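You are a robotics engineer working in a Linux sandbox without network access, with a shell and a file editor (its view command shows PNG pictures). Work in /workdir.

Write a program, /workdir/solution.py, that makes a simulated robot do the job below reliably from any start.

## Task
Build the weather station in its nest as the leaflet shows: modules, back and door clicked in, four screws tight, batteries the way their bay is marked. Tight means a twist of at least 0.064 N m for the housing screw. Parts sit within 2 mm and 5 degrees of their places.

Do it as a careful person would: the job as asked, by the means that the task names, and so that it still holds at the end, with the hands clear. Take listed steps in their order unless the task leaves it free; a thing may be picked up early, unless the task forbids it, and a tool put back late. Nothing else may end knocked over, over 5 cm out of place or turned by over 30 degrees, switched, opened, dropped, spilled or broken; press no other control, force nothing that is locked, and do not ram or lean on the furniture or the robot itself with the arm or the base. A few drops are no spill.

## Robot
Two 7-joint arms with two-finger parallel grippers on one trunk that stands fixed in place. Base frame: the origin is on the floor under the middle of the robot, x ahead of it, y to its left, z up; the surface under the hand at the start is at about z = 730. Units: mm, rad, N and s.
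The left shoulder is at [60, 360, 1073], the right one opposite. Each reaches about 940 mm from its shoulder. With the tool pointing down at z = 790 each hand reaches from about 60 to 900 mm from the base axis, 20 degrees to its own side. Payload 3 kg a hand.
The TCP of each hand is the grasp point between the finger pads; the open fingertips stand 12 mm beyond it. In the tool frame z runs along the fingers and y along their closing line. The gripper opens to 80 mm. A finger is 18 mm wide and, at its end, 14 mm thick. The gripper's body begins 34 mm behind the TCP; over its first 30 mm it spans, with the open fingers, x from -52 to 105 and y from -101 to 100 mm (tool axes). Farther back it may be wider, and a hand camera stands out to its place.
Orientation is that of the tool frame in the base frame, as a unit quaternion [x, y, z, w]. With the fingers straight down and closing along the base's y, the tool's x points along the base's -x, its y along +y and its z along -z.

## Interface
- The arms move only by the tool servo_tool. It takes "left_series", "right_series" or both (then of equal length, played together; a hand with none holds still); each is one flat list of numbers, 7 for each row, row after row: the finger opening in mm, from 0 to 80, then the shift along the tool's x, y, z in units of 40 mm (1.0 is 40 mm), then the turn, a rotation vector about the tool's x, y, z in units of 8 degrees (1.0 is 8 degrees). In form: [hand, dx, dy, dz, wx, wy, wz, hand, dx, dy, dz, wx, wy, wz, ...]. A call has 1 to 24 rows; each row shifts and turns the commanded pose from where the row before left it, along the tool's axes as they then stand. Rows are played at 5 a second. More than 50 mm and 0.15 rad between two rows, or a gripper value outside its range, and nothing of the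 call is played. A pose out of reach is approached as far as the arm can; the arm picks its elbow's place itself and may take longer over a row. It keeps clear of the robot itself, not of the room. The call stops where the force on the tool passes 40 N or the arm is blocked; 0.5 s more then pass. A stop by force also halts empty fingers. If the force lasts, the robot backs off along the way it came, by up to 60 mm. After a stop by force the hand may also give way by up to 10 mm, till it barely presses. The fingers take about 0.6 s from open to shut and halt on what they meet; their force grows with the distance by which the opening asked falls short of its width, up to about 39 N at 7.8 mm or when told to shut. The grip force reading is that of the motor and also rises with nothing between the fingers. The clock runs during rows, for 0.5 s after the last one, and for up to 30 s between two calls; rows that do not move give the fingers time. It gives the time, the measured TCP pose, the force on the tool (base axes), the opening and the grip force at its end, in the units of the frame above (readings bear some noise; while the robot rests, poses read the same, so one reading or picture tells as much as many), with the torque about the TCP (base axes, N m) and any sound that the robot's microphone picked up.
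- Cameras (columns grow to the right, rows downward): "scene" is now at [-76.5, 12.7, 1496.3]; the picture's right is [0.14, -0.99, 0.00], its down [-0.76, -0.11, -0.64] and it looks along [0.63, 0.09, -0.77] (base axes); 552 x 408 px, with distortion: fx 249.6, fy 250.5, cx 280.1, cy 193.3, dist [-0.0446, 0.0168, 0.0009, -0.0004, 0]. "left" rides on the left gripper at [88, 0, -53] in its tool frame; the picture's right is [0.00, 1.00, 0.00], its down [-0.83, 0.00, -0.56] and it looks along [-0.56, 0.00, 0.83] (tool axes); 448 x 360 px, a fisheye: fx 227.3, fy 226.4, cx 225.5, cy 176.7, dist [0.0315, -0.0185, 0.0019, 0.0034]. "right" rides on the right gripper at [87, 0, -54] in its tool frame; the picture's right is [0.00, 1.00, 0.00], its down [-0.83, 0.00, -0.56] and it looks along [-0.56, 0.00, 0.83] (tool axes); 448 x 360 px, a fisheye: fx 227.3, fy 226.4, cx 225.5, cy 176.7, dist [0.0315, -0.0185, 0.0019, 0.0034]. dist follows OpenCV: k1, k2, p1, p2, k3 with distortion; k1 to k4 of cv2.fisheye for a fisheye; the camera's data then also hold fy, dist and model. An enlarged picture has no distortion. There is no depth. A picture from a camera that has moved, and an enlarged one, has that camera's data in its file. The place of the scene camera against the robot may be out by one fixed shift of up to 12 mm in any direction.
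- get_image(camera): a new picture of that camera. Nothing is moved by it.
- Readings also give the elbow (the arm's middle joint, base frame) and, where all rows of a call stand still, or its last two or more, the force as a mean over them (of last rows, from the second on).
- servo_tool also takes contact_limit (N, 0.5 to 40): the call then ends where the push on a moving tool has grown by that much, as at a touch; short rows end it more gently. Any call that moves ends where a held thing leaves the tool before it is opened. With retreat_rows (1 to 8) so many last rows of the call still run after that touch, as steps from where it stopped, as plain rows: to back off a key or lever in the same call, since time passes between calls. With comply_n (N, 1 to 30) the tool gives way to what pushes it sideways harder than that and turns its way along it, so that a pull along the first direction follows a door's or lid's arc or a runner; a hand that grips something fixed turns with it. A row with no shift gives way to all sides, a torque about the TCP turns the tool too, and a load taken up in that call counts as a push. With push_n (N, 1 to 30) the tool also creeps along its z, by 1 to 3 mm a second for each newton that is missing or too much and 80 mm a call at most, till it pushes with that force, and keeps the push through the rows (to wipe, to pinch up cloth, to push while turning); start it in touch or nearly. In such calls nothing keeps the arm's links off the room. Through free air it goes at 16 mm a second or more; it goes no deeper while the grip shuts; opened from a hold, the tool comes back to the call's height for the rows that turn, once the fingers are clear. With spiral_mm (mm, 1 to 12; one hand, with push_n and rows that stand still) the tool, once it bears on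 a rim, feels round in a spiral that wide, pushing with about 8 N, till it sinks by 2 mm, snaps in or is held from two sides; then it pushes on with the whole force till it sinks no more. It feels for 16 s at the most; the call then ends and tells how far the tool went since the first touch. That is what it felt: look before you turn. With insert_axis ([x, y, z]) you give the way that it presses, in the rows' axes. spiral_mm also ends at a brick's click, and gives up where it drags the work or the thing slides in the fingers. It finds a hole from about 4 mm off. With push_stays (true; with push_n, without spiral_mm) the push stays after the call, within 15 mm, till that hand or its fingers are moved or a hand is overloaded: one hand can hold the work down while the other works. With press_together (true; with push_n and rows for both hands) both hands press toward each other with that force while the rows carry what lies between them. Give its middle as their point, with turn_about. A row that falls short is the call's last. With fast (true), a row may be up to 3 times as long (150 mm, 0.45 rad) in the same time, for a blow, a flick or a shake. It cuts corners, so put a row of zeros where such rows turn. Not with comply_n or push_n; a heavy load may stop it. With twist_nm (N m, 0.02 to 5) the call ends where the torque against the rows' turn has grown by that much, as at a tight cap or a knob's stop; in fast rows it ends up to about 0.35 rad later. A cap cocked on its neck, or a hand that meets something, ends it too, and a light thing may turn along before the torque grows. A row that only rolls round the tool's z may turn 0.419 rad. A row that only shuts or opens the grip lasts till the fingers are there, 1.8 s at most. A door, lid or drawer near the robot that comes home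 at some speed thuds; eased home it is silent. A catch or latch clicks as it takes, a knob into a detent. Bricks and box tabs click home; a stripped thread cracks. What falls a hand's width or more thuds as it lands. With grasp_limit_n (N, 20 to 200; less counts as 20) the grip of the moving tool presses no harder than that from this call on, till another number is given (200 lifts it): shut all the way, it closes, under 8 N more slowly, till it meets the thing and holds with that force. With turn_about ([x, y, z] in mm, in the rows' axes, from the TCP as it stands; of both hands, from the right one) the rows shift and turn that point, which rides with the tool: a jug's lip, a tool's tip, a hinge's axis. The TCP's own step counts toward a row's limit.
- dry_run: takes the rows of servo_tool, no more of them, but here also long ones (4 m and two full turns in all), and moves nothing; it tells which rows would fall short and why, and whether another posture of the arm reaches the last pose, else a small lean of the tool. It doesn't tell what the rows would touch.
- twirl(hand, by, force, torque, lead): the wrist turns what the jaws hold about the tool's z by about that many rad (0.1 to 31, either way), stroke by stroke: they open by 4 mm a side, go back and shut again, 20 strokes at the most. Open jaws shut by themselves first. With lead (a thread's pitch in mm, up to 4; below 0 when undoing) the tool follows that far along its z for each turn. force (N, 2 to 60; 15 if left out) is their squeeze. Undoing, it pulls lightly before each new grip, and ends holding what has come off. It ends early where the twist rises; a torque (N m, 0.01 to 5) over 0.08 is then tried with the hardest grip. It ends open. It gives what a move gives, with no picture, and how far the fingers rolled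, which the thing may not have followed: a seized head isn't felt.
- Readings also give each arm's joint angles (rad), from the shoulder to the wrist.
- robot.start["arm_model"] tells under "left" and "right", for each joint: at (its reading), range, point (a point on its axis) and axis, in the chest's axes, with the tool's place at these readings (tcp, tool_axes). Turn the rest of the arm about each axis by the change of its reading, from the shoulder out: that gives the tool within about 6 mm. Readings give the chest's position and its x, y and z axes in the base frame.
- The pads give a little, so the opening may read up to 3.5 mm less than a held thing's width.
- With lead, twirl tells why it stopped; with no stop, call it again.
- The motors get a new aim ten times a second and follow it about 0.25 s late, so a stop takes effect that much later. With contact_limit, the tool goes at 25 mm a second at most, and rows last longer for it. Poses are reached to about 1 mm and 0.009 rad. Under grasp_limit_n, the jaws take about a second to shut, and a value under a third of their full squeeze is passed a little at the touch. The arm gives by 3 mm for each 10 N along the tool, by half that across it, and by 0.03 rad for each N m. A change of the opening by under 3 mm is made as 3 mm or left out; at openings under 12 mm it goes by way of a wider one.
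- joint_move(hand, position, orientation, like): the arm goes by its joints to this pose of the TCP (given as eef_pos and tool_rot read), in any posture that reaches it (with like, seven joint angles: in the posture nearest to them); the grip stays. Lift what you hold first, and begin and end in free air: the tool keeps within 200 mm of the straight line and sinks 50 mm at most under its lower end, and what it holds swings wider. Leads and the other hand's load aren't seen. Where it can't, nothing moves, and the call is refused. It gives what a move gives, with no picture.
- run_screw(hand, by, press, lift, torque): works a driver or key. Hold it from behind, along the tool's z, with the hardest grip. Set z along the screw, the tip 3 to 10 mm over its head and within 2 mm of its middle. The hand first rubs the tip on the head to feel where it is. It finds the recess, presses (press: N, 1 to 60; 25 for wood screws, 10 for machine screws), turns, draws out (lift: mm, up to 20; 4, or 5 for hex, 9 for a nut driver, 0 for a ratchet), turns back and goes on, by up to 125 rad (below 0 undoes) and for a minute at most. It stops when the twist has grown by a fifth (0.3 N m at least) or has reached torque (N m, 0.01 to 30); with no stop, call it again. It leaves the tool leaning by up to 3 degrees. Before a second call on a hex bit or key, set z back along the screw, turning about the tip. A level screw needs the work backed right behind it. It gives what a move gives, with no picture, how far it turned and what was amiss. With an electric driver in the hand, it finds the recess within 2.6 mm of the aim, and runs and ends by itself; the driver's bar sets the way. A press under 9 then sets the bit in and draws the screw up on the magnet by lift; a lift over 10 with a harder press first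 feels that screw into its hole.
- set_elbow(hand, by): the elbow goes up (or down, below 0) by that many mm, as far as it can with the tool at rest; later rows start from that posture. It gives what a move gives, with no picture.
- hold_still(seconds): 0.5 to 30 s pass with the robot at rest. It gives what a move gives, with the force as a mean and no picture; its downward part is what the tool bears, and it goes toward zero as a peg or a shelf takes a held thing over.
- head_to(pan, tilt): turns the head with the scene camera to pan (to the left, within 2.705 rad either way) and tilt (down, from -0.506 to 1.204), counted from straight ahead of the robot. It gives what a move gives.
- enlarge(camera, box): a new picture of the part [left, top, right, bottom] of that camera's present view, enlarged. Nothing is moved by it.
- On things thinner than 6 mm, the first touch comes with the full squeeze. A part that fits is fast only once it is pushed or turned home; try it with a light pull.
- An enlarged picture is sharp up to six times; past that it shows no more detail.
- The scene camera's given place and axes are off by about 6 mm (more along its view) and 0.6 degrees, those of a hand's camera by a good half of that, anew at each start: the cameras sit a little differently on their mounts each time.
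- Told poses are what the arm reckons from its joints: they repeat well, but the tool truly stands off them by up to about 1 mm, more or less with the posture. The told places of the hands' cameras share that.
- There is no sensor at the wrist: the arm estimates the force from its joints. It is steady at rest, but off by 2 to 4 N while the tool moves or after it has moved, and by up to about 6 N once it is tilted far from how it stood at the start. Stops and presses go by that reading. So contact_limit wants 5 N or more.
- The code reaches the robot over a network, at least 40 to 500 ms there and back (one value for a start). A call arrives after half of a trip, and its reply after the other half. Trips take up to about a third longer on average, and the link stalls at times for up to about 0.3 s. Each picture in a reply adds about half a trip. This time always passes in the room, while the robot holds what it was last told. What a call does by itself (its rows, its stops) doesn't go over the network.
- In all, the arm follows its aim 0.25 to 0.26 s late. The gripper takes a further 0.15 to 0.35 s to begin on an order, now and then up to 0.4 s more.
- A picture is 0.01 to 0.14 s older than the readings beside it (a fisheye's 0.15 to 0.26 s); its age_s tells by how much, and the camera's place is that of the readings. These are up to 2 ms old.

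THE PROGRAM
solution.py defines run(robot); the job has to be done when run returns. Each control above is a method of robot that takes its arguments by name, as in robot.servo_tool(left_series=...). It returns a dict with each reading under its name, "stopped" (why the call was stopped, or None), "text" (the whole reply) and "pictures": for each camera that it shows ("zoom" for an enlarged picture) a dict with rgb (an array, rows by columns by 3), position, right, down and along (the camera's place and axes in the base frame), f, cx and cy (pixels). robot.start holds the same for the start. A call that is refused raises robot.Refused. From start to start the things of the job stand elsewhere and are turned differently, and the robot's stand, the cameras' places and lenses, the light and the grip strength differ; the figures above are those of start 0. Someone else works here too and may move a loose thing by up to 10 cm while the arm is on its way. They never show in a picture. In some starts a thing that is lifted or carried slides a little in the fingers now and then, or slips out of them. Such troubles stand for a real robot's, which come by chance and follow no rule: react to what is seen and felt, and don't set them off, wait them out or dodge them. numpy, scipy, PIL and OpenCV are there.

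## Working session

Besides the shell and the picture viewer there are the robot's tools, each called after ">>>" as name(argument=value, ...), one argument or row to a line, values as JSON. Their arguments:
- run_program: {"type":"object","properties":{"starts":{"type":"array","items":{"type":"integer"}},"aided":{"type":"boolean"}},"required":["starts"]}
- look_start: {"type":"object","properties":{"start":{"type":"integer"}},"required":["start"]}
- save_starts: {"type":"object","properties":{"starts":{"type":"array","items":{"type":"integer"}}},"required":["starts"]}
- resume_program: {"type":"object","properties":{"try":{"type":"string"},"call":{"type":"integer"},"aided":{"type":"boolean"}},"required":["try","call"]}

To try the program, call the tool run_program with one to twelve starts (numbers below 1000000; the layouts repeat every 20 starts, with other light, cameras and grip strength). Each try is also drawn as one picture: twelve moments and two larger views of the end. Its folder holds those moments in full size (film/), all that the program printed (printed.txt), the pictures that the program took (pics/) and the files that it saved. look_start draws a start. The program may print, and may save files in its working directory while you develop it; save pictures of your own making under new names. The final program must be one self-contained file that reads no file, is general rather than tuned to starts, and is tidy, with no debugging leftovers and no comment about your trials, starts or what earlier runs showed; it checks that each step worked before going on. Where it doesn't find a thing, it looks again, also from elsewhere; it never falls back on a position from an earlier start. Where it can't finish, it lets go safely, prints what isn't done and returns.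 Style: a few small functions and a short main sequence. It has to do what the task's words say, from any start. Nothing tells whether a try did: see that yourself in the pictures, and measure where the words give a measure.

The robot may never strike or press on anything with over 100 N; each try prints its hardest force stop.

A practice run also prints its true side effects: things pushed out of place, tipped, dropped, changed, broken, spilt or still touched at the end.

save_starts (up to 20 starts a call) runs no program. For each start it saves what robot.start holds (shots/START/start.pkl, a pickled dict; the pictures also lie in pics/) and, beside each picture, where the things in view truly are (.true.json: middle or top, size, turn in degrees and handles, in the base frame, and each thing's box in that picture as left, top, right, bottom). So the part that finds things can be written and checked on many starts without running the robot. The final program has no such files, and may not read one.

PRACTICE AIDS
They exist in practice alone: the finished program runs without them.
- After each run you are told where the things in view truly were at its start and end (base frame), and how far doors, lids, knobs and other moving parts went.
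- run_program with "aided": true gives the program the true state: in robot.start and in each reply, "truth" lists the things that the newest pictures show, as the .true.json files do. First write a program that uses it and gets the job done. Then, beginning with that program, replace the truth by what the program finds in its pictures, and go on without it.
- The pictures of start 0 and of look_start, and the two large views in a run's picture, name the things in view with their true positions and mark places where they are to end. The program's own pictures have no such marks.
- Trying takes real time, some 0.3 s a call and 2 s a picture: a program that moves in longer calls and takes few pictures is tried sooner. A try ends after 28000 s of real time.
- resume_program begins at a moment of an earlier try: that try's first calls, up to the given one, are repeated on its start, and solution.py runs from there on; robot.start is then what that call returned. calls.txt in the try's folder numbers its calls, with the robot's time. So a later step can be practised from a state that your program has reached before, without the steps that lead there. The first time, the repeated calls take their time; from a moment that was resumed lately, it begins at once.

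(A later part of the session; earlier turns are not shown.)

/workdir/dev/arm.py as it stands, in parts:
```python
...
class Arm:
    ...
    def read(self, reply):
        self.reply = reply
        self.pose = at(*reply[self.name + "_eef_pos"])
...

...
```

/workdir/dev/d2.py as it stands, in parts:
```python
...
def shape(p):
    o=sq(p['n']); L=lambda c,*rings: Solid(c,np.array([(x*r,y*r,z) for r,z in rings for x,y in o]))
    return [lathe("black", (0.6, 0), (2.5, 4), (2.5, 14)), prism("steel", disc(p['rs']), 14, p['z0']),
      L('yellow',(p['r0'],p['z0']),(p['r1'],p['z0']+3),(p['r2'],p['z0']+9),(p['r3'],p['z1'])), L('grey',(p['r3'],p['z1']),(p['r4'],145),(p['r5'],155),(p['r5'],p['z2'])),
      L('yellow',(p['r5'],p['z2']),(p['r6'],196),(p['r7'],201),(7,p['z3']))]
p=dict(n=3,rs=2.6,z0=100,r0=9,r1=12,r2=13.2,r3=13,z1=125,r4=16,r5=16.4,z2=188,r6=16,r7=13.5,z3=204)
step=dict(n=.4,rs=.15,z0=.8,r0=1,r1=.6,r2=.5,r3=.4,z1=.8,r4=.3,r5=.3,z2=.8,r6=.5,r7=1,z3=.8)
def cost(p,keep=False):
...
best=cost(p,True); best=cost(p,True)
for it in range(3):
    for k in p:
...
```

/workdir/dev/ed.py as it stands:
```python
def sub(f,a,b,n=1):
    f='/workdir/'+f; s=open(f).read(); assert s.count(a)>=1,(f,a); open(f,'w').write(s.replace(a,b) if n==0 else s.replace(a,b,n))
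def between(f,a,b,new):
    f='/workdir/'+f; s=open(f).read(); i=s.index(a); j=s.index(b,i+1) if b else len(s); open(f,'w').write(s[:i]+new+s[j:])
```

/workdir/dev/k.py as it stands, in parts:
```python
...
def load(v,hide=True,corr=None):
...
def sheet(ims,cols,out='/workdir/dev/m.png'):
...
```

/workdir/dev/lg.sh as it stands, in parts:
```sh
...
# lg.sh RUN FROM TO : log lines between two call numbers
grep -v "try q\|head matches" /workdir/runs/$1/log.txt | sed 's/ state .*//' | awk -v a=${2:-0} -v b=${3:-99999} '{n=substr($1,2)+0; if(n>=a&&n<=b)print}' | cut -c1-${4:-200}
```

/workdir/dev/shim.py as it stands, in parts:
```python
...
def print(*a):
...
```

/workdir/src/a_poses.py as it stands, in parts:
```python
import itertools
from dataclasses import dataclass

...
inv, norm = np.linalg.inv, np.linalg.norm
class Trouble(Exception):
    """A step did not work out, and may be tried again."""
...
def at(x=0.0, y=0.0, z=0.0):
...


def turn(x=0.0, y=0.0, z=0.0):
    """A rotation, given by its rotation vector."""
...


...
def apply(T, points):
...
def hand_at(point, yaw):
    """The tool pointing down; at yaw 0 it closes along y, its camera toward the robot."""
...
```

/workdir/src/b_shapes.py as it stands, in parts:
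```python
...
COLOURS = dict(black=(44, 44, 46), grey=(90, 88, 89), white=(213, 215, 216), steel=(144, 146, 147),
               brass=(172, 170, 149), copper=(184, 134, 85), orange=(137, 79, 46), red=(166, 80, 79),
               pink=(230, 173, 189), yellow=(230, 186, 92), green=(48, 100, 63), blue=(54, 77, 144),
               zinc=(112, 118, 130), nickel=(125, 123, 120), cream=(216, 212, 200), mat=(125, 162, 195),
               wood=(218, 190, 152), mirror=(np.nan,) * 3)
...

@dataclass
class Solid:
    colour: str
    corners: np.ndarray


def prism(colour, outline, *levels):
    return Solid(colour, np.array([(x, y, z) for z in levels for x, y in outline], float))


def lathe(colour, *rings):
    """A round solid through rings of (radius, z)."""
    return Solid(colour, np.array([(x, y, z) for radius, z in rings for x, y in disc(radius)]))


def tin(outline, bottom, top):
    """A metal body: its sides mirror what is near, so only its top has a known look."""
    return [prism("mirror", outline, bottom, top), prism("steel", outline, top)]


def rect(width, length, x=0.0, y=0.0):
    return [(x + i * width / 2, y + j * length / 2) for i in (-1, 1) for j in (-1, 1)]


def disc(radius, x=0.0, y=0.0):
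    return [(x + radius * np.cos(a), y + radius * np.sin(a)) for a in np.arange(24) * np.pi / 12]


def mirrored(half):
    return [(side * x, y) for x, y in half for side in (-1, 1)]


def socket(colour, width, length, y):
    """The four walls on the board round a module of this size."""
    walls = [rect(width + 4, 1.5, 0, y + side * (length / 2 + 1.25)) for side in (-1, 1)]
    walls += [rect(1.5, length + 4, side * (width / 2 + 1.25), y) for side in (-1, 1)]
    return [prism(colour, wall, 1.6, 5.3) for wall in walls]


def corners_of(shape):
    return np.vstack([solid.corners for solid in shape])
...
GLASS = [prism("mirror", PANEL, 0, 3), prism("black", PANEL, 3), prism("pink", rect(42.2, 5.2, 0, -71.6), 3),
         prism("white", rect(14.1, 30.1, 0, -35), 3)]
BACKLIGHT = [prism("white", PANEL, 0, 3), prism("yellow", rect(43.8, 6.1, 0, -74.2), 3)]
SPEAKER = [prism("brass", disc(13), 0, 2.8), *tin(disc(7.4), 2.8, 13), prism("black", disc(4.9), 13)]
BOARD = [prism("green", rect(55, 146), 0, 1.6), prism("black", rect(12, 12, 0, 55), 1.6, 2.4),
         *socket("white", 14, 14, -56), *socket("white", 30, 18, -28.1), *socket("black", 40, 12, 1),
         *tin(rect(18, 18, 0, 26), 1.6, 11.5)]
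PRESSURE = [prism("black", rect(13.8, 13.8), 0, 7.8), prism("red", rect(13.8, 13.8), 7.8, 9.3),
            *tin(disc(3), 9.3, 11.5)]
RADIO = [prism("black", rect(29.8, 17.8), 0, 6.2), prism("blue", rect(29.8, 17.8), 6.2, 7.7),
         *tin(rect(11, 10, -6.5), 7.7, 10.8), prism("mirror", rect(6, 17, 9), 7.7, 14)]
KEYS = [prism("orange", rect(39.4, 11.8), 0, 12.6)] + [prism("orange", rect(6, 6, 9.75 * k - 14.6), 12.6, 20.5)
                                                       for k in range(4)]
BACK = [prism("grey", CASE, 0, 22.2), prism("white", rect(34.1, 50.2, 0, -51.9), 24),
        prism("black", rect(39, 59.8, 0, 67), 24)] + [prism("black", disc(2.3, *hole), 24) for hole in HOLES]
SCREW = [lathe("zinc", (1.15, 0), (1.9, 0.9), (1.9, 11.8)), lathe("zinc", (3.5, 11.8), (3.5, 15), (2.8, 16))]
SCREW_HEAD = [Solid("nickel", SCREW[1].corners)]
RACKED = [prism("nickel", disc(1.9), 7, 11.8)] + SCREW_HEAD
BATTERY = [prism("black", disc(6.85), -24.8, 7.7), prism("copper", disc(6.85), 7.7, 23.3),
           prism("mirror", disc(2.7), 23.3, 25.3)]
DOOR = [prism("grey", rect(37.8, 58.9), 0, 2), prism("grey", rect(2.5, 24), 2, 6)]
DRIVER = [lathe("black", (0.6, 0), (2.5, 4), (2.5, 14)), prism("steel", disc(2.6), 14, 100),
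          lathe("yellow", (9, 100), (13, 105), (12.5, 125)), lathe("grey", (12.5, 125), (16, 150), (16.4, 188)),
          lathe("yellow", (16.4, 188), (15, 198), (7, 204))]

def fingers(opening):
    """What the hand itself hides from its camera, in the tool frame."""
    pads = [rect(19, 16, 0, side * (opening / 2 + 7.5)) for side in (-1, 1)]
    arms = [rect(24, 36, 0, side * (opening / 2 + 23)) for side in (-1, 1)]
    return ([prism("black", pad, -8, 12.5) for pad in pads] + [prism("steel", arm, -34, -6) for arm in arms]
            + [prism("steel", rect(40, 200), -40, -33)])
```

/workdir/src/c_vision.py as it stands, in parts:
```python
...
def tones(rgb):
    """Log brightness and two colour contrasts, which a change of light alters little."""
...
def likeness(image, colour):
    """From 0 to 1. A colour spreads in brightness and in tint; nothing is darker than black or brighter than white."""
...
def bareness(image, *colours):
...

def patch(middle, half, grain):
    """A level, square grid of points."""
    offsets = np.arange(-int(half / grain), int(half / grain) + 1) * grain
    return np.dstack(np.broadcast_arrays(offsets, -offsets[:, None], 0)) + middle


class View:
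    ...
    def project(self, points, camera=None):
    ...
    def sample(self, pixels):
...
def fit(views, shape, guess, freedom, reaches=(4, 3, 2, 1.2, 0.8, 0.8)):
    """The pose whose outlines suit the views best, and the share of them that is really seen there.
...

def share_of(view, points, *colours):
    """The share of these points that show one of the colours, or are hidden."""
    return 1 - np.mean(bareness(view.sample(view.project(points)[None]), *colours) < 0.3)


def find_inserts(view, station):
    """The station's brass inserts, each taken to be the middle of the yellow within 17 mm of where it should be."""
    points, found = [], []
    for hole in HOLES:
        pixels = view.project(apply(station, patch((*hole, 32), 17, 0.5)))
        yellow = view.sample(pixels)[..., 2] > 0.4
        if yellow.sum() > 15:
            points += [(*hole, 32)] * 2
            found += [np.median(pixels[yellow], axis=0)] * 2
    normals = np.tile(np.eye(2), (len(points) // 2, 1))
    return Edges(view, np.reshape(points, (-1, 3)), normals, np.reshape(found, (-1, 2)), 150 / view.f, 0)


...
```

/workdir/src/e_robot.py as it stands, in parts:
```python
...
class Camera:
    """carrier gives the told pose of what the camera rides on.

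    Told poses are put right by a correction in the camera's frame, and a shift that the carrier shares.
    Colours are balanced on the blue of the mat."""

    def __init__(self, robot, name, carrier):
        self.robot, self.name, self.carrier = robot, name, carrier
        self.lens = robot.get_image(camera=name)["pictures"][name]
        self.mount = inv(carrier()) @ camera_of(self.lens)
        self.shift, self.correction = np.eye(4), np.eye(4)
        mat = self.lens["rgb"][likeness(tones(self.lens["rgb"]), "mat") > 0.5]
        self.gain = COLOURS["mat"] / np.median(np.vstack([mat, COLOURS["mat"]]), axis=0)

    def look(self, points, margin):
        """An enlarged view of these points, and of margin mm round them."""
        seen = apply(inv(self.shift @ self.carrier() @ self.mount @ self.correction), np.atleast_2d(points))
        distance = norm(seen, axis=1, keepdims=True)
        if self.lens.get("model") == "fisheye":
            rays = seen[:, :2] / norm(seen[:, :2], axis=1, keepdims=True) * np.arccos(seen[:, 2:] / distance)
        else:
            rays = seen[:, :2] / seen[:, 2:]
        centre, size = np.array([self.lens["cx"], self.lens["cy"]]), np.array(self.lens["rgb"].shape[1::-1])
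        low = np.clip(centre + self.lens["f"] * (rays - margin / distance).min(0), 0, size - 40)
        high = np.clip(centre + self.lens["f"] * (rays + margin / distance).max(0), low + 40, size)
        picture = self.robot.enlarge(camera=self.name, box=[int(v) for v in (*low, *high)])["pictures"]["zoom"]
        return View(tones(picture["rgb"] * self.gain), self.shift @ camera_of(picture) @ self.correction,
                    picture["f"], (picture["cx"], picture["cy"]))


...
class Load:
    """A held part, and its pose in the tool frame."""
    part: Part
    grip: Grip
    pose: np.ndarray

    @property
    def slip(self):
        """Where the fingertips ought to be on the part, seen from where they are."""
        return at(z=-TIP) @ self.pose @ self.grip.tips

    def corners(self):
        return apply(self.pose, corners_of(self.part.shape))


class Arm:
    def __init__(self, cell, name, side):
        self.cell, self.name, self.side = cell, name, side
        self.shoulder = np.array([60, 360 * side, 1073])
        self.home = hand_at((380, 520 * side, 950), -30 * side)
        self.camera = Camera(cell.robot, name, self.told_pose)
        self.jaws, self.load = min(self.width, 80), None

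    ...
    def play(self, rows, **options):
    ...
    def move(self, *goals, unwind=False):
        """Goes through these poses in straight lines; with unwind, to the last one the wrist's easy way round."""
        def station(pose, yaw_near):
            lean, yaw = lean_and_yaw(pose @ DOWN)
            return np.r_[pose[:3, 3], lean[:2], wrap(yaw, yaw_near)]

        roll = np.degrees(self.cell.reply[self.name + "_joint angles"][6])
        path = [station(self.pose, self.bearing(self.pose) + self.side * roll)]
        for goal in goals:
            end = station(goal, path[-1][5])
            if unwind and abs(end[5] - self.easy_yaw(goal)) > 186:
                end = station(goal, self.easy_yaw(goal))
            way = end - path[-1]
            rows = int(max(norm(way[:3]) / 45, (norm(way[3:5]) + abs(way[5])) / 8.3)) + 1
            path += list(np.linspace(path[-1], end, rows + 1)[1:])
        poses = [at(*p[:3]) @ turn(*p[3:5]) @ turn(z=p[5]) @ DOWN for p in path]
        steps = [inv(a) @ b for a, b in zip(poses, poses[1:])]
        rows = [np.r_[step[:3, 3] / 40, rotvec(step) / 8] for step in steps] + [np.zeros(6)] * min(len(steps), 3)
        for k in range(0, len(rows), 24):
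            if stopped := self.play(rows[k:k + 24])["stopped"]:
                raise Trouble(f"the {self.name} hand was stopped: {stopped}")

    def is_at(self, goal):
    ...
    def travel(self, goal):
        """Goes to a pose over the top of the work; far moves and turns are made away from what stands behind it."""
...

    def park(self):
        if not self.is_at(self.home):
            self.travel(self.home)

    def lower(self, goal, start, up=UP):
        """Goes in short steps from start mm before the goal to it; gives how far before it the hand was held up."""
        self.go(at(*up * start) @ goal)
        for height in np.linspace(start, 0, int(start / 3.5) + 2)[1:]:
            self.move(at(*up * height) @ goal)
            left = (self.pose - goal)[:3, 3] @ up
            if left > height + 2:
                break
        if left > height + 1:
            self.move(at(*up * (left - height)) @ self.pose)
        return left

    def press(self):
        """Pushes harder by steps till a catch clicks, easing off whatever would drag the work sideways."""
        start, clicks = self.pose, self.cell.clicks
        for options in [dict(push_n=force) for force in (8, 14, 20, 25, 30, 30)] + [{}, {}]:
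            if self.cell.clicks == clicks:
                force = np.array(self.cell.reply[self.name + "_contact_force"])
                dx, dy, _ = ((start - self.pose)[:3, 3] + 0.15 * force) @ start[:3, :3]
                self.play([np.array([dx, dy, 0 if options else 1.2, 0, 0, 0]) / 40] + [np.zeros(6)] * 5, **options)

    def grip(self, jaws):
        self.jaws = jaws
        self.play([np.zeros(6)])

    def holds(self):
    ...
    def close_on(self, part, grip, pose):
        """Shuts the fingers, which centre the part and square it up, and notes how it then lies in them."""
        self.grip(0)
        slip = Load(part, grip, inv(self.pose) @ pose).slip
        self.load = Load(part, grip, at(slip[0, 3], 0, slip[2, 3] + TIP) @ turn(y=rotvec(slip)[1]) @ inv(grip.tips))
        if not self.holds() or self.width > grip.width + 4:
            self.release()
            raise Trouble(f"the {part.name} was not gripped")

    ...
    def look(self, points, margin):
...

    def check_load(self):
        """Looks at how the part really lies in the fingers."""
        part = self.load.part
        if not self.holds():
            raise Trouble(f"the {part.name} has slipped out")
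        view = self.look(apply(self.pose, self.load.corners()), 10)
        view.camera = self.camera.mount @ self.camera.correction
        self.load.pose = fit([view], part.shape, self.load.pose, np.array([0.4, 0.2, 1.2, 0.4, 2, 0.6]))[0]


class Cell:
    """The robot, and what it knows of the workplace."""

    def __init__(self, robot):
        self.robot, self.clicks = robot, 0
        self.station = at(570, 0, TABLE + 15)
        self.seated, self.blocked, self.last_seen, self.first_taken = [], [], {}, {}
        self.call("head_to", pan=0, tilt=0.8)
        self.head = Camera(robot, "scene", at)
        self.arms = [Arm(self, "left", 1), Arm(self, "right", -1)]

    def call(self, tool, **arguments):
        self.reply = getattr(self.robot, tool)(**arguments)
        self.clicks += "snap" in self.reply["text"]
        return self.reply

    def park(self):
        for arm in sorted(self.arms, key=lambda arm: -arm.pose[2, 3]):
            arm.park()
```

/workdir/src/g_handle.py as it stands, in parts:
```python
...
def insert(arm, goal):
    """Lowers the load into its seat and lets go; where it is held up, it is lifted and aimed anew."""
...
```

```bash
cd /workdir && for r in 052_start203 052_start207 052_start209 052_start210 052_start219; do echo == $r; grep -E "twirl|offset_from_seat SCREW|MOUNT (8|9|10|11) " runs/$r/log.txt | sed 's/ state .*//; s/stopped: the //; s/fit offset_from_seat SCREW_HEAD//; s/lean.*TRUE/T/; s/fingers rolled/r/' | cut -c1-150; done; grep run_screw runs/052_start210/log.txt runs/052_start219/log.txt | sed 's/.*turned/turned/; s/stops so far[^|]*|//' | cut -c1-150 | sort | uniq -c | sort -rn | head -30; cat dev/d2.out
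```

```text
== 052_start203
#628 804s MOUNT 8 screw
#698 985s     twirl left  [589.9, -170.4, 792.5] F [0.4, 1.0, -1.1] r: 8.186 | strokes: 11
#701 1048s     twirl left  [590.9, -169.8, 793.3] F [-1.4, -1.4, -0.7] r: 9.372 | strokes: 8
#704 1122s     twirl left  [591.0, -169.8, 792.4] F [-2.0, -0.4, 0.1] r: 7.959 | strokes: 10 | twist at the wrist rose to the torque asked for
#710 1130s    q0.70 moved [-1.1  0.2  1.4] [-0.1  0.  -0.1] [ 590.  -170.   769.8] T d=[-0.   0.   5.7] yaw-124.0 tilt0
#710 1130s MOUNT 9 screw
#780 1254s     twirl right  [644.8, -170.5, 793.3] F [-1.3, -1.1, 0.3] r: 1.536 | strokes: 2 | twist at the wrist rose to the torque asked for
#786 1261s    q0.54 moved [1.2 2.9 0.2] [0. 0. 0.] [ 647.2 -167.5  768.4] T d=[2.2 2.5 2.3] yaw11.0 tilt0
#786 1261s MOUNT 9 screw
#894 1407s MOUNT 9 screw
#960 1503s MOUNT 9 screw
#1008 1577s MOUNT 9 screw
#1032 1617s MOUNT 9 screw
#1056 1652s MOUNT 9 screw
== 052_start207
#716 1113s MOUNT 8 screw
#751 1179s MOUNT 8 screw
#771 1214s MOUNT 8 screw
#792 1250s MOUNT 8 screw
#812 1285s MOUNT 8 screw
#836 1332s MOUNT 8 screw
#895 1476s     twirl left  [589.3, -21.5, 792.6] F [-0.5, 0.4, -0.9] r: 6.562 | strokes: 6 | twist at the wrist rose to the torque asked for
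#901 1487s    q0.45 moved [-1.7 -1.6  0.2] [-0.1  0.   0.1] [587.8 -22.8 768.6] T d=[-2.3 -1.7  2.5] yaw-121.0 tilt0
#901 1487s MOUNT 9 screw
#969 1672s     twirl left  [645.2, -22.6, 792.4] F [-1.4, -0.5, 0.7] r: 7.522 | strokes: 10 | twist at the wrist rose to the torque asked for
#975 1682s    q0.53 moved [-0.3 -1.5  1.3] [-0.1  0.2 -0.1] [644.4 -23.4 770. ] T d=[-0.6 -1.3  3.9] yaw-174.0 tilt0
#975 1682s MOUNT 10 screw
#1008 1738s MOUNT 10 screw
#1029 1774s MOUNT 10 screw
#1056 1827s MOUNT 10 screw
#1077 1863s MOUNT 10 screw
#1098 1900s MOUNT 10 screw
#1119 1935s MOUNT 10 screw
#1144 1985s MOUNT 10 screw
== 052_start209
#620 717s MOUNT 8 screw
#654 764s MOUNT 8 screw
#716 930s     twirl left  [540.1, -170.6, 792.7] F [-1.8, 2.4, 0.8] r: 7.138 | strokes: 11
#719 1009s     twirl left  [539.6, -171.4, 792.8] F [-0.7, 0.8, 0.7] r: 9.931 | strokes: 11
#722 1072s     twirl left  [539.7, -170.8, 792.5] F [-1.3, 0.2, 1.3] r: 8.552 | strokes: 9
#725 1136s     twirl left  [539.9, -170.1, 792.6] F [-1.5, 0.6, 0.9] r: 9.041 | strokes: 9
#728 1155s     twirl left  [541.1, -170.5, 793.7] F [-0.9, 1.1, 0.6] r: 1.728 | strokes: 3 | twist at the wrist rose to the torque asked for
#734 1162s    q0.61 moved [-1.1  1.1  0.5] [ 0.   0.  -0.1] [ 540.4 -170.5  768.8] T d=[0.3 0.5 6.7] yaw-100.0 tilt0
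#734 1162s MOUNT 9 screw
#828 1353s     twirl right  [597.1, -172.5, 792.6] F [-2.0, 0.2, 0.5] r: 11.938 | strokes: 11
#831 1417s     twirl right  [598.1, -170.6, 792.5] F [-2.4, 0.4, 0.5] r: 8.378 | strokes: 9
#834 1483s     twirl right  [596.4, -172.3, 793.2] F [-0.7, 1.2, 0.6] r: 12.584 | strokes: 7
#837 1539s     twirl right  [597.0, -171.5, 792.8] F [-2.2, 0.9, 1.1] r: 4.503 | strokes: 8 | twist at the wrist rose to the torque asked for
#843 1546s    q0.73 moved [ 0.3 -0.6  0.2] [-0.1  0.  -0.1] [ 596.8 -171.6  768.6] T d=[-0.2 -0.5  6.5] yaw-66.0 tilt0
#843 1546s MOUNT 10 screw
#926 1685s     twirl right  [550.2, 31.2, 792.6] F [-0.6, 0.4, -0.1] r: 2.758 | strokes: 5 | twist at the wrist rose to the torque asked for
#933 1695s    q0.65 moved [-0.8  0.5  3.8] [ 0.2 -0.1 -0. ] [550.3  31.6 771.5] T d=[0.2 0.6 5.4] yaw90.0 tilt0
#933 1695s MOUNT 11 screw
#969 1747s MOUNT 11 screw
#994 1788s MOUNT 11 screw
#1014 1816s MOUNT 11 screw
#1034 1843s MOUNT 11 screw
#1059 1883s MOUNT 11 screw
#1079 1912s MOUNT 11 screw
#1099 1939s MOUNT 11 screw
== 052_start210
#699 805s MOUNT 8 screw
#769 973s     twirl left  [590.5, -170.4, 792.4] F [-0.2, 1.7, 1.6] r: 13.073 | strokes: 9
#772 1042s     twirl left  [589.7, -170.8, 792.4] F [0.4, 1.3, 1.5] r: 12.95 | strokes: 8
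#775 1109s     twirl left  [590.0, -170.7, 792.6] F [0.8, 0.5, 0.8] r: 8.552 | strokes: 9
#778 1128s     twirl left  [590.2, -171.2, 792.3] F [-1.8, 1.2, 1.3] r: 1.449 | strokes: 3 | twist at the wrist rose to the torque asked for
#785 1138s    q0.55 moved [-0.6 -0.3 -0.3] [ 0.  -0.  -0.1] [ 590.  -170.4  768.1] T d=[-0.  -0.4  6. ] yaw-87.0 tilt0
#785 1138s MOUNT 9 screw
#856 1307s     twirl left  [645.3, -170.7, 792.6] F [-0.7, 1.2, 0.8] r: 15.202 | strokes: 8
#859 1354s     twirl left  [644.9, -170.8, 792.4] F [-1.6, 1.9, 2.9] r: 4.189 | strokes: 7 | arm has no room for the strokes
#866 1365s    q0.57 moved [-1.  -0.2  1.9] [-0.1  0.1  0.2] [ 645.2 -170.4  770.3] T d=[ 0.2 -0.3  6.2] yaw-118.0 tilt0
#866 1365s MOUNT 10 screw
#1035 1584s MOUNT 10 screw
#1095 1736s     twirl left  [599.4, 31.6, 792.5] F [-0.5, 1.4, 1.6] r: 9.268 | strokes: 9
#1098 1806s     twirl left  [599.3, 32.6, 792.4] F [0.9, 0.9, 1.4] r: 7.33 | strokes: 10
#1101 1876s     twirl left  [600.4, 31.9, 792.2] F [-0.5, 1.4, 2.7] r: 6.685 | strokes: 9
#1104 1944s     twirl left  [600.3, 32.8, 792.1] F [0.7, 0.1, 1.0] r: 6.807 | strokes: 12
#1107 2018s     twirl left  [600.5, 31.9, 792.8] F [-0.4, 2.1, 1.9] r: 6.301 | strokes: 10
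#1110 2034s     twirl left  [600.6, 31.9, 792.7] F [-0.1, 0.7, 2.2] r: 0.733 | strokes: 2 | twist at the wrist rose to the torque asked for
#1116 2043s    q0.46 moved [-0.2 -0.8  0.7] [-0.   0.1 -0.1] [600.4  31.7 768.8] T d=[-0.6 -0.3  6.7] yaw148.0 tilt0
#1116 2043s MOUNT 11 screw
#1169 2161s     twirl left  [636.7, 32.7, 792.5] F [0.0, 1.2, 2.4] r: 4.73 | strokes: 8
#1172 2233s     twirl left  [635.5, 31.6, 792.6] F [-0.8, 2.5, 1.4] r: 9.32 | strokes: 10
#1175 2297s     twirl left  [636.4, 32.2, 792.4] F [-1.8, 1.4, 1.0] r: 9.425 | strokes: 7
#1178 2363s     twirl left  [635.7, 31.6, 792.3] F [-0.5, 2.5, 0.8] r: 6.126 | strokes: 10
#1181 2397s     twirl left  [636.0, 31.5, 792.8] F [0.3, 0.3, 2.0] r: 6.772 | strokes: 4 | twist at the wrist rose to the torque asked for
#1187 2404s    q0.47 moved [-0.8 -1.2  0.7] [0.  0.  0.1] [635.8  30.8 768.9] T d=[-0.2 -0.2  6.8] yaw-82.0 tilt0
== 052_start219
#703 931s MOUNT 8 screw
#730 974s MOUNT 8 screw
#789 1086s     twirl right  [590.9, -120.8, 792.5] F [-0.5, -1.3, -0.3] r: 1.553 | strokes: 3 | twist at the wrist rose to the torque asked for
#795 1095s    q0.48 moved [ 0.9  1.8 -0. ] [ 0.  -0.1  0. ] [ 591.8 -119.4  767.6] T d=[1.7 0.6 1.5] yaw-11.0 tilt0
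#795 1095s MOUNT 9 screw
#827 1143s MOUNT 9 screw
#895 1260s     twirl right  [646.7, -120.1, 792.6] F [0.2, 0.9, 0.5] r: 1.676 | strokes: 3 | twist at the wrist rose to the torque asked for
#901 1269s    q0.49 moved [ 0.6  2.2 -0.4] [0.  0.1 0. ] [ 647.  -119.   767.8] T d=[1.9 1.  1.7] yaw67.0 tilt0
#901 1269s MOUNT 10 screw
#935 1319s MOUNT 10 screw
#982 1452s     twirl left  [600.1, 81.9, 792.9] F [-1.8, -2.2, -0.6] r: 9.879 | strokes: 9
#985 1528s     twirl left  [598.6, 81.6, 793.0] F [0.3, -1.2, -0.4] r: 7.714 | strokes: 10
#988 1606s     twirl left  [598.6, 81.3, 792.5] F [0.7, -1.1, -0.8] r: 8.395 | strokes: 11
#992 1676s     twirl left  [597.4, 81.9, 793.0] F [0.4, -0.9, -0.3] r: 9.041 | strokes: 9
#995 1693s     twirl left  [599.5, 81.3, 793.0] F [-0.7, -1.1, -0.8] r: 0.559 | strokes: 2 | twist at the wrist rose to the torque asked for
#1001 1701s    q0.57 moved [-1.8 -0.4  0.6] [-0.1 -0.  -0. ] [597.9  81.2 768.7] T d=[-0.2 -0.8  6.6] yaw-68.0 tilt0
#1001 1701s MOUNT 11 screw
#1066 1808s MOUNT 11 screw
#1114 1892s MOUNT 11 screw
#1208 2115s     twirl left  [634.1, 81.4, 792.9] F [-1.0, -1.1, -1.1] stops so far: 1, the hardest at 44 N | r: 9.18 | strokes: 10
#1211 2182s     twirl left  [634.4, 82.0, 792.9] F [-1.5, -0.8, -1.0] stops so far: 1, the hardest at 44 N | r: 11.397 | strokes: 9
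#1214 2256s     twirl left  [634.1, 82.0, 793.1] F [-0.8, -0.5, -0.6] stops so far: 1, the hardest at 44 N | r: 11.694 | strokes: 8
#1217 2288s     twirl left  [634.7, 81.9, 792.8] F [-0.5, -1.1, -0.3] stops so far: 1, the hardest at 44 N | r: 4.416 | strokes: 4 | twist at the wris
#1223 2295s    q0.45 moved [ 0.6 -0.9  0. ] [-0.   0.1  0.1] [634.4  81.  768.5] T d=[ 0.3 -1.   6.4] yaw-104.0 tilt0
     89 turned: 0.0 | stopped: the bit has found no recess
      3 turned: 9.983
      2 turned: 9.966 | stopped: it turns freely and follows no thread
      2 turned: 5.637 | stopped: it turns freely and follows no thread
      2 turned: 4.381
      1 turned: 9.879
      1 turned: 8.657 | stopped: it turns freely and follows no thread
      1 turned: 8.587
      1 turned: 8.43 | stopped: it turns freely and follows no thread
      1 turned: 7.557 | stopped: it turns freely and follows no thread
      1 turned: 6.999 | stopped: it turns freely and follows no thread
      1 turned: 6.824 | stopped: it turns freely and follows no thread
      1 turned: 6.51 | stopped: it turns freely and follows no thread
      1 turned: 6.493
      1 turned: 6.475 | stopped: it turns freely and follows no thread
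      1 turned: 6.144 | stopped: it turns freely and follows no thread
      1 turned: 5.603 | stopped: it turns freely and follows no thread
      1 turned: 5.271
      1 turned: 5.253 | stopped: it turns freely and follows no thread
      1 turned: 4.224
      1 turned: 4.206
      1 turned: 3.508 | stopped: the bit has left its recess
      1 turned: 3.508
      1 turned: 1.187 | stopped: the twist has grown
      1 turned: 1.03
      1 turned: 0.75 | stopped: the twist has grown
      1 turned: 0.698
      1 turned: 0.541
      1 turned: 0.0 | stopped: the twist has grown
0 0.361 {'n': 2.6, 'rs': 2.75, 'z0': 100, 'r0': 9, 'r1': 12.6, 'r2': 13.2, 'r3': 12.6, 'z1': 125, 'r4': 16, 'r5': 16.4, 'z2': 188, 'r6': 16, 'r7': 13.5, 'z3': 204} [np.float64(0.49), np.float64(0.67), np.float64(0.85), np.float64(0.64), np.float64(0.68), np.float64(0.56), np.float64(0.62), np.float64(0.85), np.float64(0.68)]
1 0.348 {'n': 2.6, 'rs': 2.85, 'z0': 100.53, 'r0': 9.67, 'r1': 12.6, 'r2': 13.2, 'r3': 12.6, 'z1': 125.53, 'r4': 15.8, 'r5': 16.4, 'z2': 187.47, 'r6': 16, 'r7': 13.5, 'z3': 203.47} [np.float64(0.53), np.float64(0.72), np.float64(0.84), np.float64(0.63), np.float64(0.65), np.float64(0.55), np.float64(0.58), np.float64(0.86), np.float64(0.65)]
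2 0.327 {'n': 2.6, 'rs': 2.85, 'z0': 102.53, 'r0': 11.17, 'r1': 12.6, 'r2': 13.2, 'r3': 12.4, 'z1': 125.93, 'r4': 15.8, 'r5': 16.25, 'z2': 187.07, 'r6': 16, 'r7': 13.0, 'z3': 203.07} [np.float64(0.66), np.float64(0.74), np.float64(0.89), np.float64(0.64), np.float64(0.64), np.float64(0.62), np.float64(0.64), np.float64(0.85), np.float64(0.67)]
1208 identify [ 466.02 -260.55  744.28] [ 466.06 -263.59  743.  ] [ 466.24 -261.39  743.66]
1217 take [ 466.37 -260.23  743.38] [ 466.24 -261.39  743.66] [ 466.29 -260.94  743.54]
1235 check_load [122.59  -0.43  10.4 ] [125.96   0.     7.7 ] [126.16  -0.51   6.56]
1257 check_load [  1.07   0.59 176.03] [ -0.48   0.   174.61] [ -2.78   0.7  173.97]
1453 check_load [  3.38   0.05 176.09] [ -0.67   0.   174.72] [ -1.8    0.48 174.67]
1244 identify [ 456.72 -252.03  744.18] [ 456.95 -253.1   743.  ] [ 456.49 -252.82  744.61]
1253 take [ 457.13 -251.83  741.77] [ 456.49 -252.82  744.61] [ 457.25 -252.76  740.77]
1272 check_load [121.48   0.49  11.78] [125.55   0.    10.36] [125.62   0.48   6.9 ]
1294 check_load [  1.04   1.14 173.95] [  1.08   0.   174.  ] [ -0.81   0.56 173.09]
```

```bash
cd /workdir && cp -r src src_bak1 && sed -i "s/o=sq(p\['n'\]);/o=sq(p['n'])*[1,p['k']];/; s/^p=dict(n=3.*/p={'k':.92,'n': 2.6, 'rs': 2.85, 'z0': 102.53, 'r0': 11.17, 'r1': 12.6, 'r2': 13.2, 'r3': 12.4, 'z1': 125.93, 'r4': 15.8, 'r5': 16.25, 'z2': 187.07, 'r6': 16, 'r7': 13.0, 'z3': 203.07}/; s/^step=dict(n=.4/step=dict(k=.03,n=.4/; s/for it in range(3)/for it in range(4)/" dev/d2.py && time python3 dev/d2.py
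```

```text
0 0.311 {'k': 0.95, 'n': 2.6, 'rs': 2.85, 'z0': 102.53, 'r0': 11.17, 'r1': 12.6, 'r2': 12.7, 'r3': 12.4, 'z1': 125.93, 'r4': 15.8, 'r5': 16.25, 'z2': 187.07, 'r6': 16, 'r7': 13.0, 'z3': 203.07} [np.float64(0.71), np.float64(0.76), np.float64(0.85), np.float64(0.64), np.float64(0.63), np.float64(0.72), np.float64(0.68), np.float64(0.87), np.float64(0.69)]
1 0.301 {'k': 0.97, 'n': 2.6, 'rs': 2.85, 'z0': 103.06, 'r0': 11.17, 'r1': 12.6, 'r2': 13.03, 'r3': 12.4, 'z1': 125.93, 'r4': 15.8, 'r5': 16.05, 'z2': 187.07, 'r6': 16, 'r7': 12.33, 'z3': 203.07} [np.float64(0.69), np.float64(0.77), np.float64(0.86), np.float64(0.66), np.float64(0.66), np.float64(0.72), np.float64(0.68), np.float64(0.88), np.float64(0.71)]
2 0.3 {'k': 0.96, 'n': 2.6, 'rs': 2.85, 'z0': 103.06, 'r0': 11.17, 'r1': 12.6, 'r2': 13.03, 'r3': 12.4, 'z1': 125.93, 'r4': 15.65, 'r5': 16.05, 'z2': 187.07, 'r6': 15.75, 'r7': 12.33, 'z3': 203.07} [np.float64(0.7), np.float64(0.78), np.float64(0.84), np.float64(0.66), np.float64(0.65), np.float64(0.72), np.float64(0.7), np.float64(0.88), np.float64(0.7)]
3 0.295 {'k': 0.97, 'n': 2.6, 'rs': 2.91, 'z0': 103.06, 'r0': 11.17, 'r1': 12.6, 'r2': 12.83, 'r3': 12.4, 'z1': 125.93, 'r4': 15.65, 'r5': 16.05, 'z2': 187.07, 'r6': 15.95, 'r7': 12.33, 'z3': 203.07} [np.float64(0.72), np.float64(0.76), np.float64(0.86), np.float64(0.66), np.float64(0.66), np.float64(0.77), np.float64(0.69), np.float64(0.85), np.float64(0.72)]
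1208 identify [ 466.21 -260.47  743.93] [ 466.06 -263.59  743.  ] [ 466.24 -261.39  743.66]
1217 take [ 466.48 -260.12  742.72] [ 466.24 -261.39  743.66] [ 466.29 -260.94  743.54]
1235 check_load [124.    -0.42  10.6 ] [125.96   0.     7.7 ] [126.16  -0.51   6.56]
1257 check_load [  1.28   0.47 175.51] [ -0.48   0.   174.61] [ -2.78   0.7  173.97]
1453 check_load [  3.69  -0.06 175.74] [ -0.67   0.   174.72] [ -1.8    0.48 174.67]
1244 identify [ 456.81 -251.97  743.73] [ 456.95 -253.1   743.  ] [ 456.49 -252.82  744.61]
1253 take [ 457.09 -251.75  742.18] [ 456.49 -252.82  744.61] [ 457.25 -252.76  740.77]
1272 check_load [122.79   0.53  11.99] [125.55   0.    10.36] [125.62   0.48   6.9 ]
1294 check_load [  1.21   1.15 173.64] [  1.08   0.   174.  ] [ -0.81   0.56 173.09]
real	0m35.489s
user	0m33.234s
sys	0m0.200s
```

View /workdir/dev/m1.png

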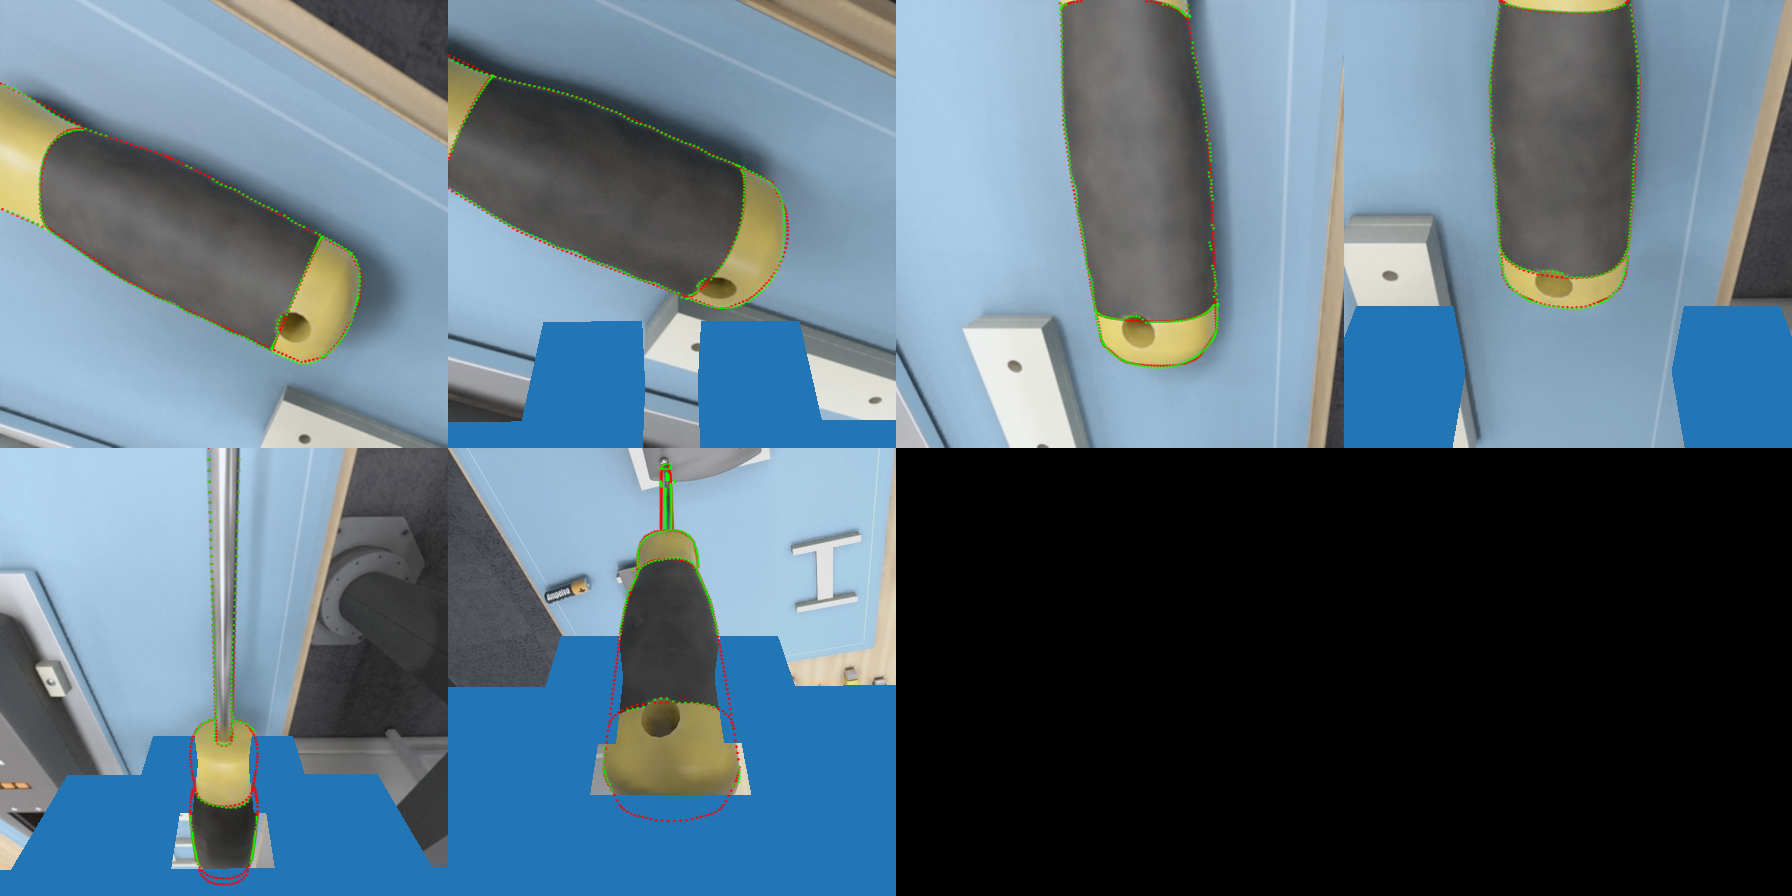

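```bash
cd /workdir && cat > /tmp/e1.py <<'EOF'
import sys; sys.path.insert(0,'/workdir/dev')
from ed import *
f='src/b_shapes.py'
between(f,'def lathe(','def tin(','''def lathe(colour, *rings, squareness=2.0):
    """A round solid, or a squarish one, through rings of (radius, z)."""
    section = np.array(disc(1)) / norm(disc(1), squareness, axis=1, keepdims=True)
    return Solid(colour, np.array([(x, y, z) for radius, z in rings for x, y in radius * section]))


''')
sub(f,'''SCREW_HEAD = [Solid("nickel", SCREW[1].corners)]
RACKED = [prism("nickel", disc(1.9), 7, 11.8)] + SCREW_HEAD
''','''RACKED = [prism("nickel", disc(1.9), 7, 11.8), Solid("nickel", SCREW[1].corners)]
''')
between(f,'DRIVER = [','\n\ndef fingers','''DRIVER = [lathe("black", (0.6, 0), (2.6, 4), (2.6, 14)), prism("steel", disc(2.75), 14, 103),
          lathe("yellow", (11, 103), (12.4, 106), (12.6, 112), (12.3, 126), squareness=2.6),
          lathe("grey", (12.3, 126), (15.5, 145), (15.9, 155), (15.9, 187), squareness=2.6),
          lathe("yellow", (15.9, 187), (15.7, 196), (12.2, 201), (7, 203), squareness=2.6)]
''')

f='src/c_vision.py'
between(f,'def share_of(','def find_inserts','''def share_of(views, points, *colours):
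    """The share of these points that some view shows in one of the colours, or that none shows at all."""
    shown = np.vstack([view.sample(view.project(points)[None]) for view in views])
    return 1 - np.mean(np.fmax.reduce(bareness(shown, *colours)) < 0.3)


''')
sub(f,'''def patch(middle''','''def balance(rgb):
    """The gains that make the mat, the bluest large thing in a picture, look as it should."""
    mat = rgb[tones(rgb)[..., 2] <= np.percentile(tones(rgb)[..., 2], 3)]
    for _ in range(2):
        mat = rgb[likeness(tones(rgb * (COLOURS["mat"] / np.median(mat, axis=0))), "mat") > 0.5]
    return COLOURS["mat"] / np.median(mat, axis=0)


def patch(middle''')

f='src/d_parts.py'
between(f,'@dataclass\nclass Grip','@dataclass\nclass Base','''@dataclass
class Grip:
    """Where the fingertips go on a part, to "fit" it, to "pass" it to the other hand, or only to "shift" it.

    width is the opening that is read in the hold; slack, how much higher the fingers may be held up."""
    role: str
    tips: np.ndarray
    width: float
    opening: float
    slack: float = 2.0


def fitting(point, yaw, width, frame=np.eye(4)):
    """A grip from above, with the hand either way round."""
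    return [Grip("fit", frame @ hand_at(point, yaw + flip), width, min(width + 11, 80)) for flip in (0, 180)]


def tipped(along, tilt):
    """The level frame at this point of the z axis of a part that lies tipped about its x."""
    return at(z=along) @ turn(x=-tilt)


def passing(tilt, along, depth, width, yaws=(-90,)):
    """A grip from above on a tipped part, which leaves room for the grip that fits it."""
    return [Grip("pass", tipped(along, tilt) @ hand_at((0, 0, -depth), yaw), width, width + 11) for yaw in yaws]


def resting(shape, *tilts):
    """The shape's poses over the origin of a level top, tipped about its x by these angles."""
    outlines = [apply(turn(x=tilt), corners_of(shape))[:, 1:] for tilt in tilts]
    return [(shape, at(0, -(yz.min(0) + yz.max(0))[0] / 2, -yz[:, 1].min()) @ turn(x=tilt))
            for yz, tilt in zip(outlines, tilts)]


@dataclass
class Part:
    """stop: how far over its seat the part is let go; slack: how much higher it may be held up and yet be in.

    spin: the smallest turn about its z that leaves it the same.
    rests: the ways it may be laid out, each with what is then seen; tumbles: further ways after a fall."""
    name: str
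    shape: list
    grips: list
    stop: float
    slack: float
    spin: int = 360
    rests: list = None
    tumbles: tuple = ()


glass = Part("display glass", GLASS, fitting((0, -4.7, 0.5), 90, 42.2), 10, 1.7)
backlight = Part("backlight", BACKLIGHT, fitting((0, -4.7, 0.5), 90, 42.2), 7, 1.7)
speaker = Part("speaker", SPEAKER,
               fitting((0, 0, 9.2), 0, 13) + passing(119, -5, 7, 25) + passing(180, 4, 0, 25),
               0, 2.1, spin=30, tumbles=(119, 180))
board = Part("main board", BOARD, fitting((0, 26, 3), 90, 17.2), 0, 2)
keys = Part("key block", KEYS,
            fitting((0, 0, 6), 90, 38.7) + passing(90, -5, 4, 38.7) + passing(180, 8, 0, 11, (0,)),
            0, 1.7, spin=180, tumbles=(90, 180))
radio = Part("radio module", RADIO,
             fitting((0, 0, 5), 90, 29) + passing(90, -5.8, 6, 29) + passing(-90, -5.8, 6, 29, (90,))
             + passing(180, 6, 0, 17, (0, 180)),
             1, 1.4, tumbles=(90, -90, 180))
pressure = Part("pressure module", PRESSURE,
                fitting((0, 0, 5.4), 90, 13.2) + passing(90, -5.5, 5, 13.2) + passing(180, 3, 0, 13.2, (0,)),
                1, 1.4, spin=90, rests=resting(PRESSURE, 0, 90), tumbles=(180,))
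back = Part("back", BACK, fitting((0, 10, 10), 90, 71), 1.5, 0.9)
screw = Part("screw", SCREW,
             fitting((0, 0, 11.8), 90, 6) + passing(80, -2, 1.2, 2) + passing(180, 7, 0, 2, (0,)),
             4, 3.5, spin=30, rests=[(RACKED, at(z=4))] + resting(SCREW, 80), tumbles=(180,))
battery = Part("battery", BATTERY, fitting((0, 0, -1.8), 90, 12.8, tipped(0, 90)), 11, 2.5, rests=resting(BATTERY, 90))
door = Part("battery door", DOOR, fitting((0, 0, 2.6), 90, 2), 1.3, 1.5, spin=180)
driver = Part("screwdriver", DRIVER, fitting((0, 0, 162.5), 90, 33.2) + passing(86.5, 126, 12, 28),
              0, 0, spin=90, rests=resting(DRIVER, 86.5))


''')

f='src/e_robot.py'
sub(f,'''        mat = self.lens["rgb"][likeness(tones(self.lens["rgb"]), "mat") > 0.5]
        self.gain = COLOURS["mat"] / np.median(np.vstack([mat, COLOURS["mat"]]), axis=0)
''','''        self.gain = balance(self.lens["rgb"])
''')
sub(f,'''shift that the carrier shares.
    Colours are balanced on the blue of the mat."""''','''shift that the carrier shares."""''')
between(f,'        self.jaws, self.load = min','    @property\n    def other','''        self.jaws, self.load, self.posture = min(self.width, 80), None, None

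    def reading(self, name):
        return self.cell.reply[f"{self.name}_{name}"]

    def told_pose(self):
        pose = at(*self.reading("eef_pos"))
        pose[:3, :3] = Rotation.from_quat(self.reading("tool_rot")).as_matrix()
        return pose

    @property
    def pose(self):
        return self.camera.shift @ self.told_pose()

    @property
    def width(self):
        return self.reading("opening")

''')
sub(f,'self.cell.reply[self.name + "_joint angles"][6]','self.reading("joint angles")[6]')
sub(f,'self.cell.reply[self.name + "_contact_force"]','self.reading("contact_force")')
between(f,'    def park(self):\n        if not self.is_at','    def lower(','''    def park(self):
        """Takes the hand out of the way, and unwinds the shoulder if its joints have drifted."""
        if not self.is_at(self.home):
            self.travel(self.home)
        self.posture = self.posture or list(self.reading("joint angles"))
        if abs(self.reading("joint angles")[2] - self.posture[2]) > 0.6:
            with contextlib.suppress(self.cell.robot.Refused):
                self.cell.call("joint_move", hand=self.name, position=self.reading("eef_pos"),
                               orientation=self.reading("tool_rot"), like=self.posture)

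''')
sub(f,'''    def grip(self, jaws):''','''    def roll(self, angle, step, **options):
        rows = int(abs(angle) / step) + 1
        return self.play([np.array([0, 0, 0, 0, 0, angle / rows / 8])] * rows, **options)

    def grip(self, jaws):''')
sub(f,'self.width > grip.width + 4','self.width > grip.opening - 6')
between(f,'    def check_load(self)','class Cell','''    def check_load(self, *details):
        """Looks at how the part really lies in the fingers, and closely at these points of it."""
        part = self.load.part
        if not self.holds():
            raise Trouble(f"the {part.name} has slipped out")
        views = [self.look(apply(self.pose @ self.load.pose, points), 12)
                 for points in (corners_of(part.shape), *details)]
        for view in views:
            view.camera = self.camera.mount @ self.camera.correction
        self.load.pose = fit(views, part.shape, self.load.pose, np.array([0.4, 0.2, 1.2, 0.4, 2, 0.6]))[0]


''')
sub('src/a_poses.py','import itertools\n','import contextlib\nimport itertools\n')
EOF
python3 /tmp/e1.py && cat > dev/w1.py <<'EOF'
exec(open('/workdir/dev/k.py').read())
import re
rows=[]
for f in sorted(glob.glob('/workdir/runs/05*/pics/*_left.png')+glob.glob('/workdir/runs/05*/pics/*_right.png')+glob.glob('/workdir/runs/05*/pics/*_scene.png')+glob.glob('/workdir/shots/*/pics/000_[lr]*.png')):
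    if 'runs' in f and os.path.basename(f).startswith('000'): continue
    rgb=cv2.imread(f)[...,::-1]
    m=rgb[likeness(tones(rgb),'mat')>.5]; old=COLOURS['mat']/np.median(np.vstack([m,COLOURS['mat']]),axis=0); new=balance(rgb)
    share=(likeness(tones(rgb*new),'mat')>.5).mean()
    rows.append((abs(new-old).max(),f[9:],old,new,share))
rows.sort(key=lambda r:-r[0])
for r in rows[:12]: print(r[1],r[2],r[3],round(r[4],3))
print(len(rows),'min share',min(r[4] for r in rows),np.min([r[3] for r in rows],0),np.max([r[3] for r in rows],0))
EOF
python3 dev/w1.py
```

```text
runs/052_start217/pics/003_left.png [1.33 1.27 1.24] [1.84 1.71 1.61] 0.211
runs/052_start211/pics/004_right.png [1. 1. 1.] [0.73 0.95 1.16] 0.17
runs/052_start211/pics/002_scene.png [1.26 1.26 1.25] [1.01 1.07 1.17] 0.043
runs/052_start217/pics/002_scene.png [1.3  1.28 1.26] [1.52 1.37 1.27] 0.035
runs/052_start211/pics/003_left.png [1. 1. 1.] [0.98 1.09 1.22] 0.246
shots/8/pics/000_left.png [1. 1. 1.] [1.03 1.12 1.2 ] 0.175
shots/8/pics/000_right.png [1. 1. 1.] [0.85 0.93 0.99] 0.168
runs/051_start204/pics/003_left.png [1.32 1.37 1.39] [1.17 1.29 1.32] 0.226
shots/0/pics/000_right.png [1.09 1.16 1.15] [0.94 1.04 1.11] 0.225
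runs/051_start208/pics/004_right.png [1.3  1.27 1.2 ] [1.44 1.35 1.27] 0.147
runs/052_start205/pics/002_scene.png [1.12 1.13 1.15] [0.98 1.07 1.14] 0.035
runs/051_start204/pics/004_right.png [1.06 1.05 1.03] [1.08 0.99 0.92] 0.15
112 min share 0.025970623756749075 [0.71 0.75 0.77] [1.84 1.71 1.61]
```

```bash
cd /workdir && cat > dev/w2.py <<'EOF'
exec(open('/workdir/dev/k.py').read())
ims=[]
for f in ['052_start217/pics/003_left.png','052_start211/pics/004_right.png','052_start211/pics/002_scene.png','052_start217/pics/002_scene.png','051_start204/pics/003_left.png']:
    rgb=cv2.imread('runs/'+f)[...,::-1]; g=balance(rgb); b=np.clip(rgb*g,0,255).astype(np.uint8); m=(likeness(tones(rgb*g),'mat')*255).astype(np.uint8)
    ims.append(np.vstack([cv2.resize(i,(330,250)) for i in (rgb[...,::-1],b[...,::-1],np.dstack([m]*3))]))
sheet(ims,5)
EOF
python3 dev/w2.py
```

```text
(no output)
```

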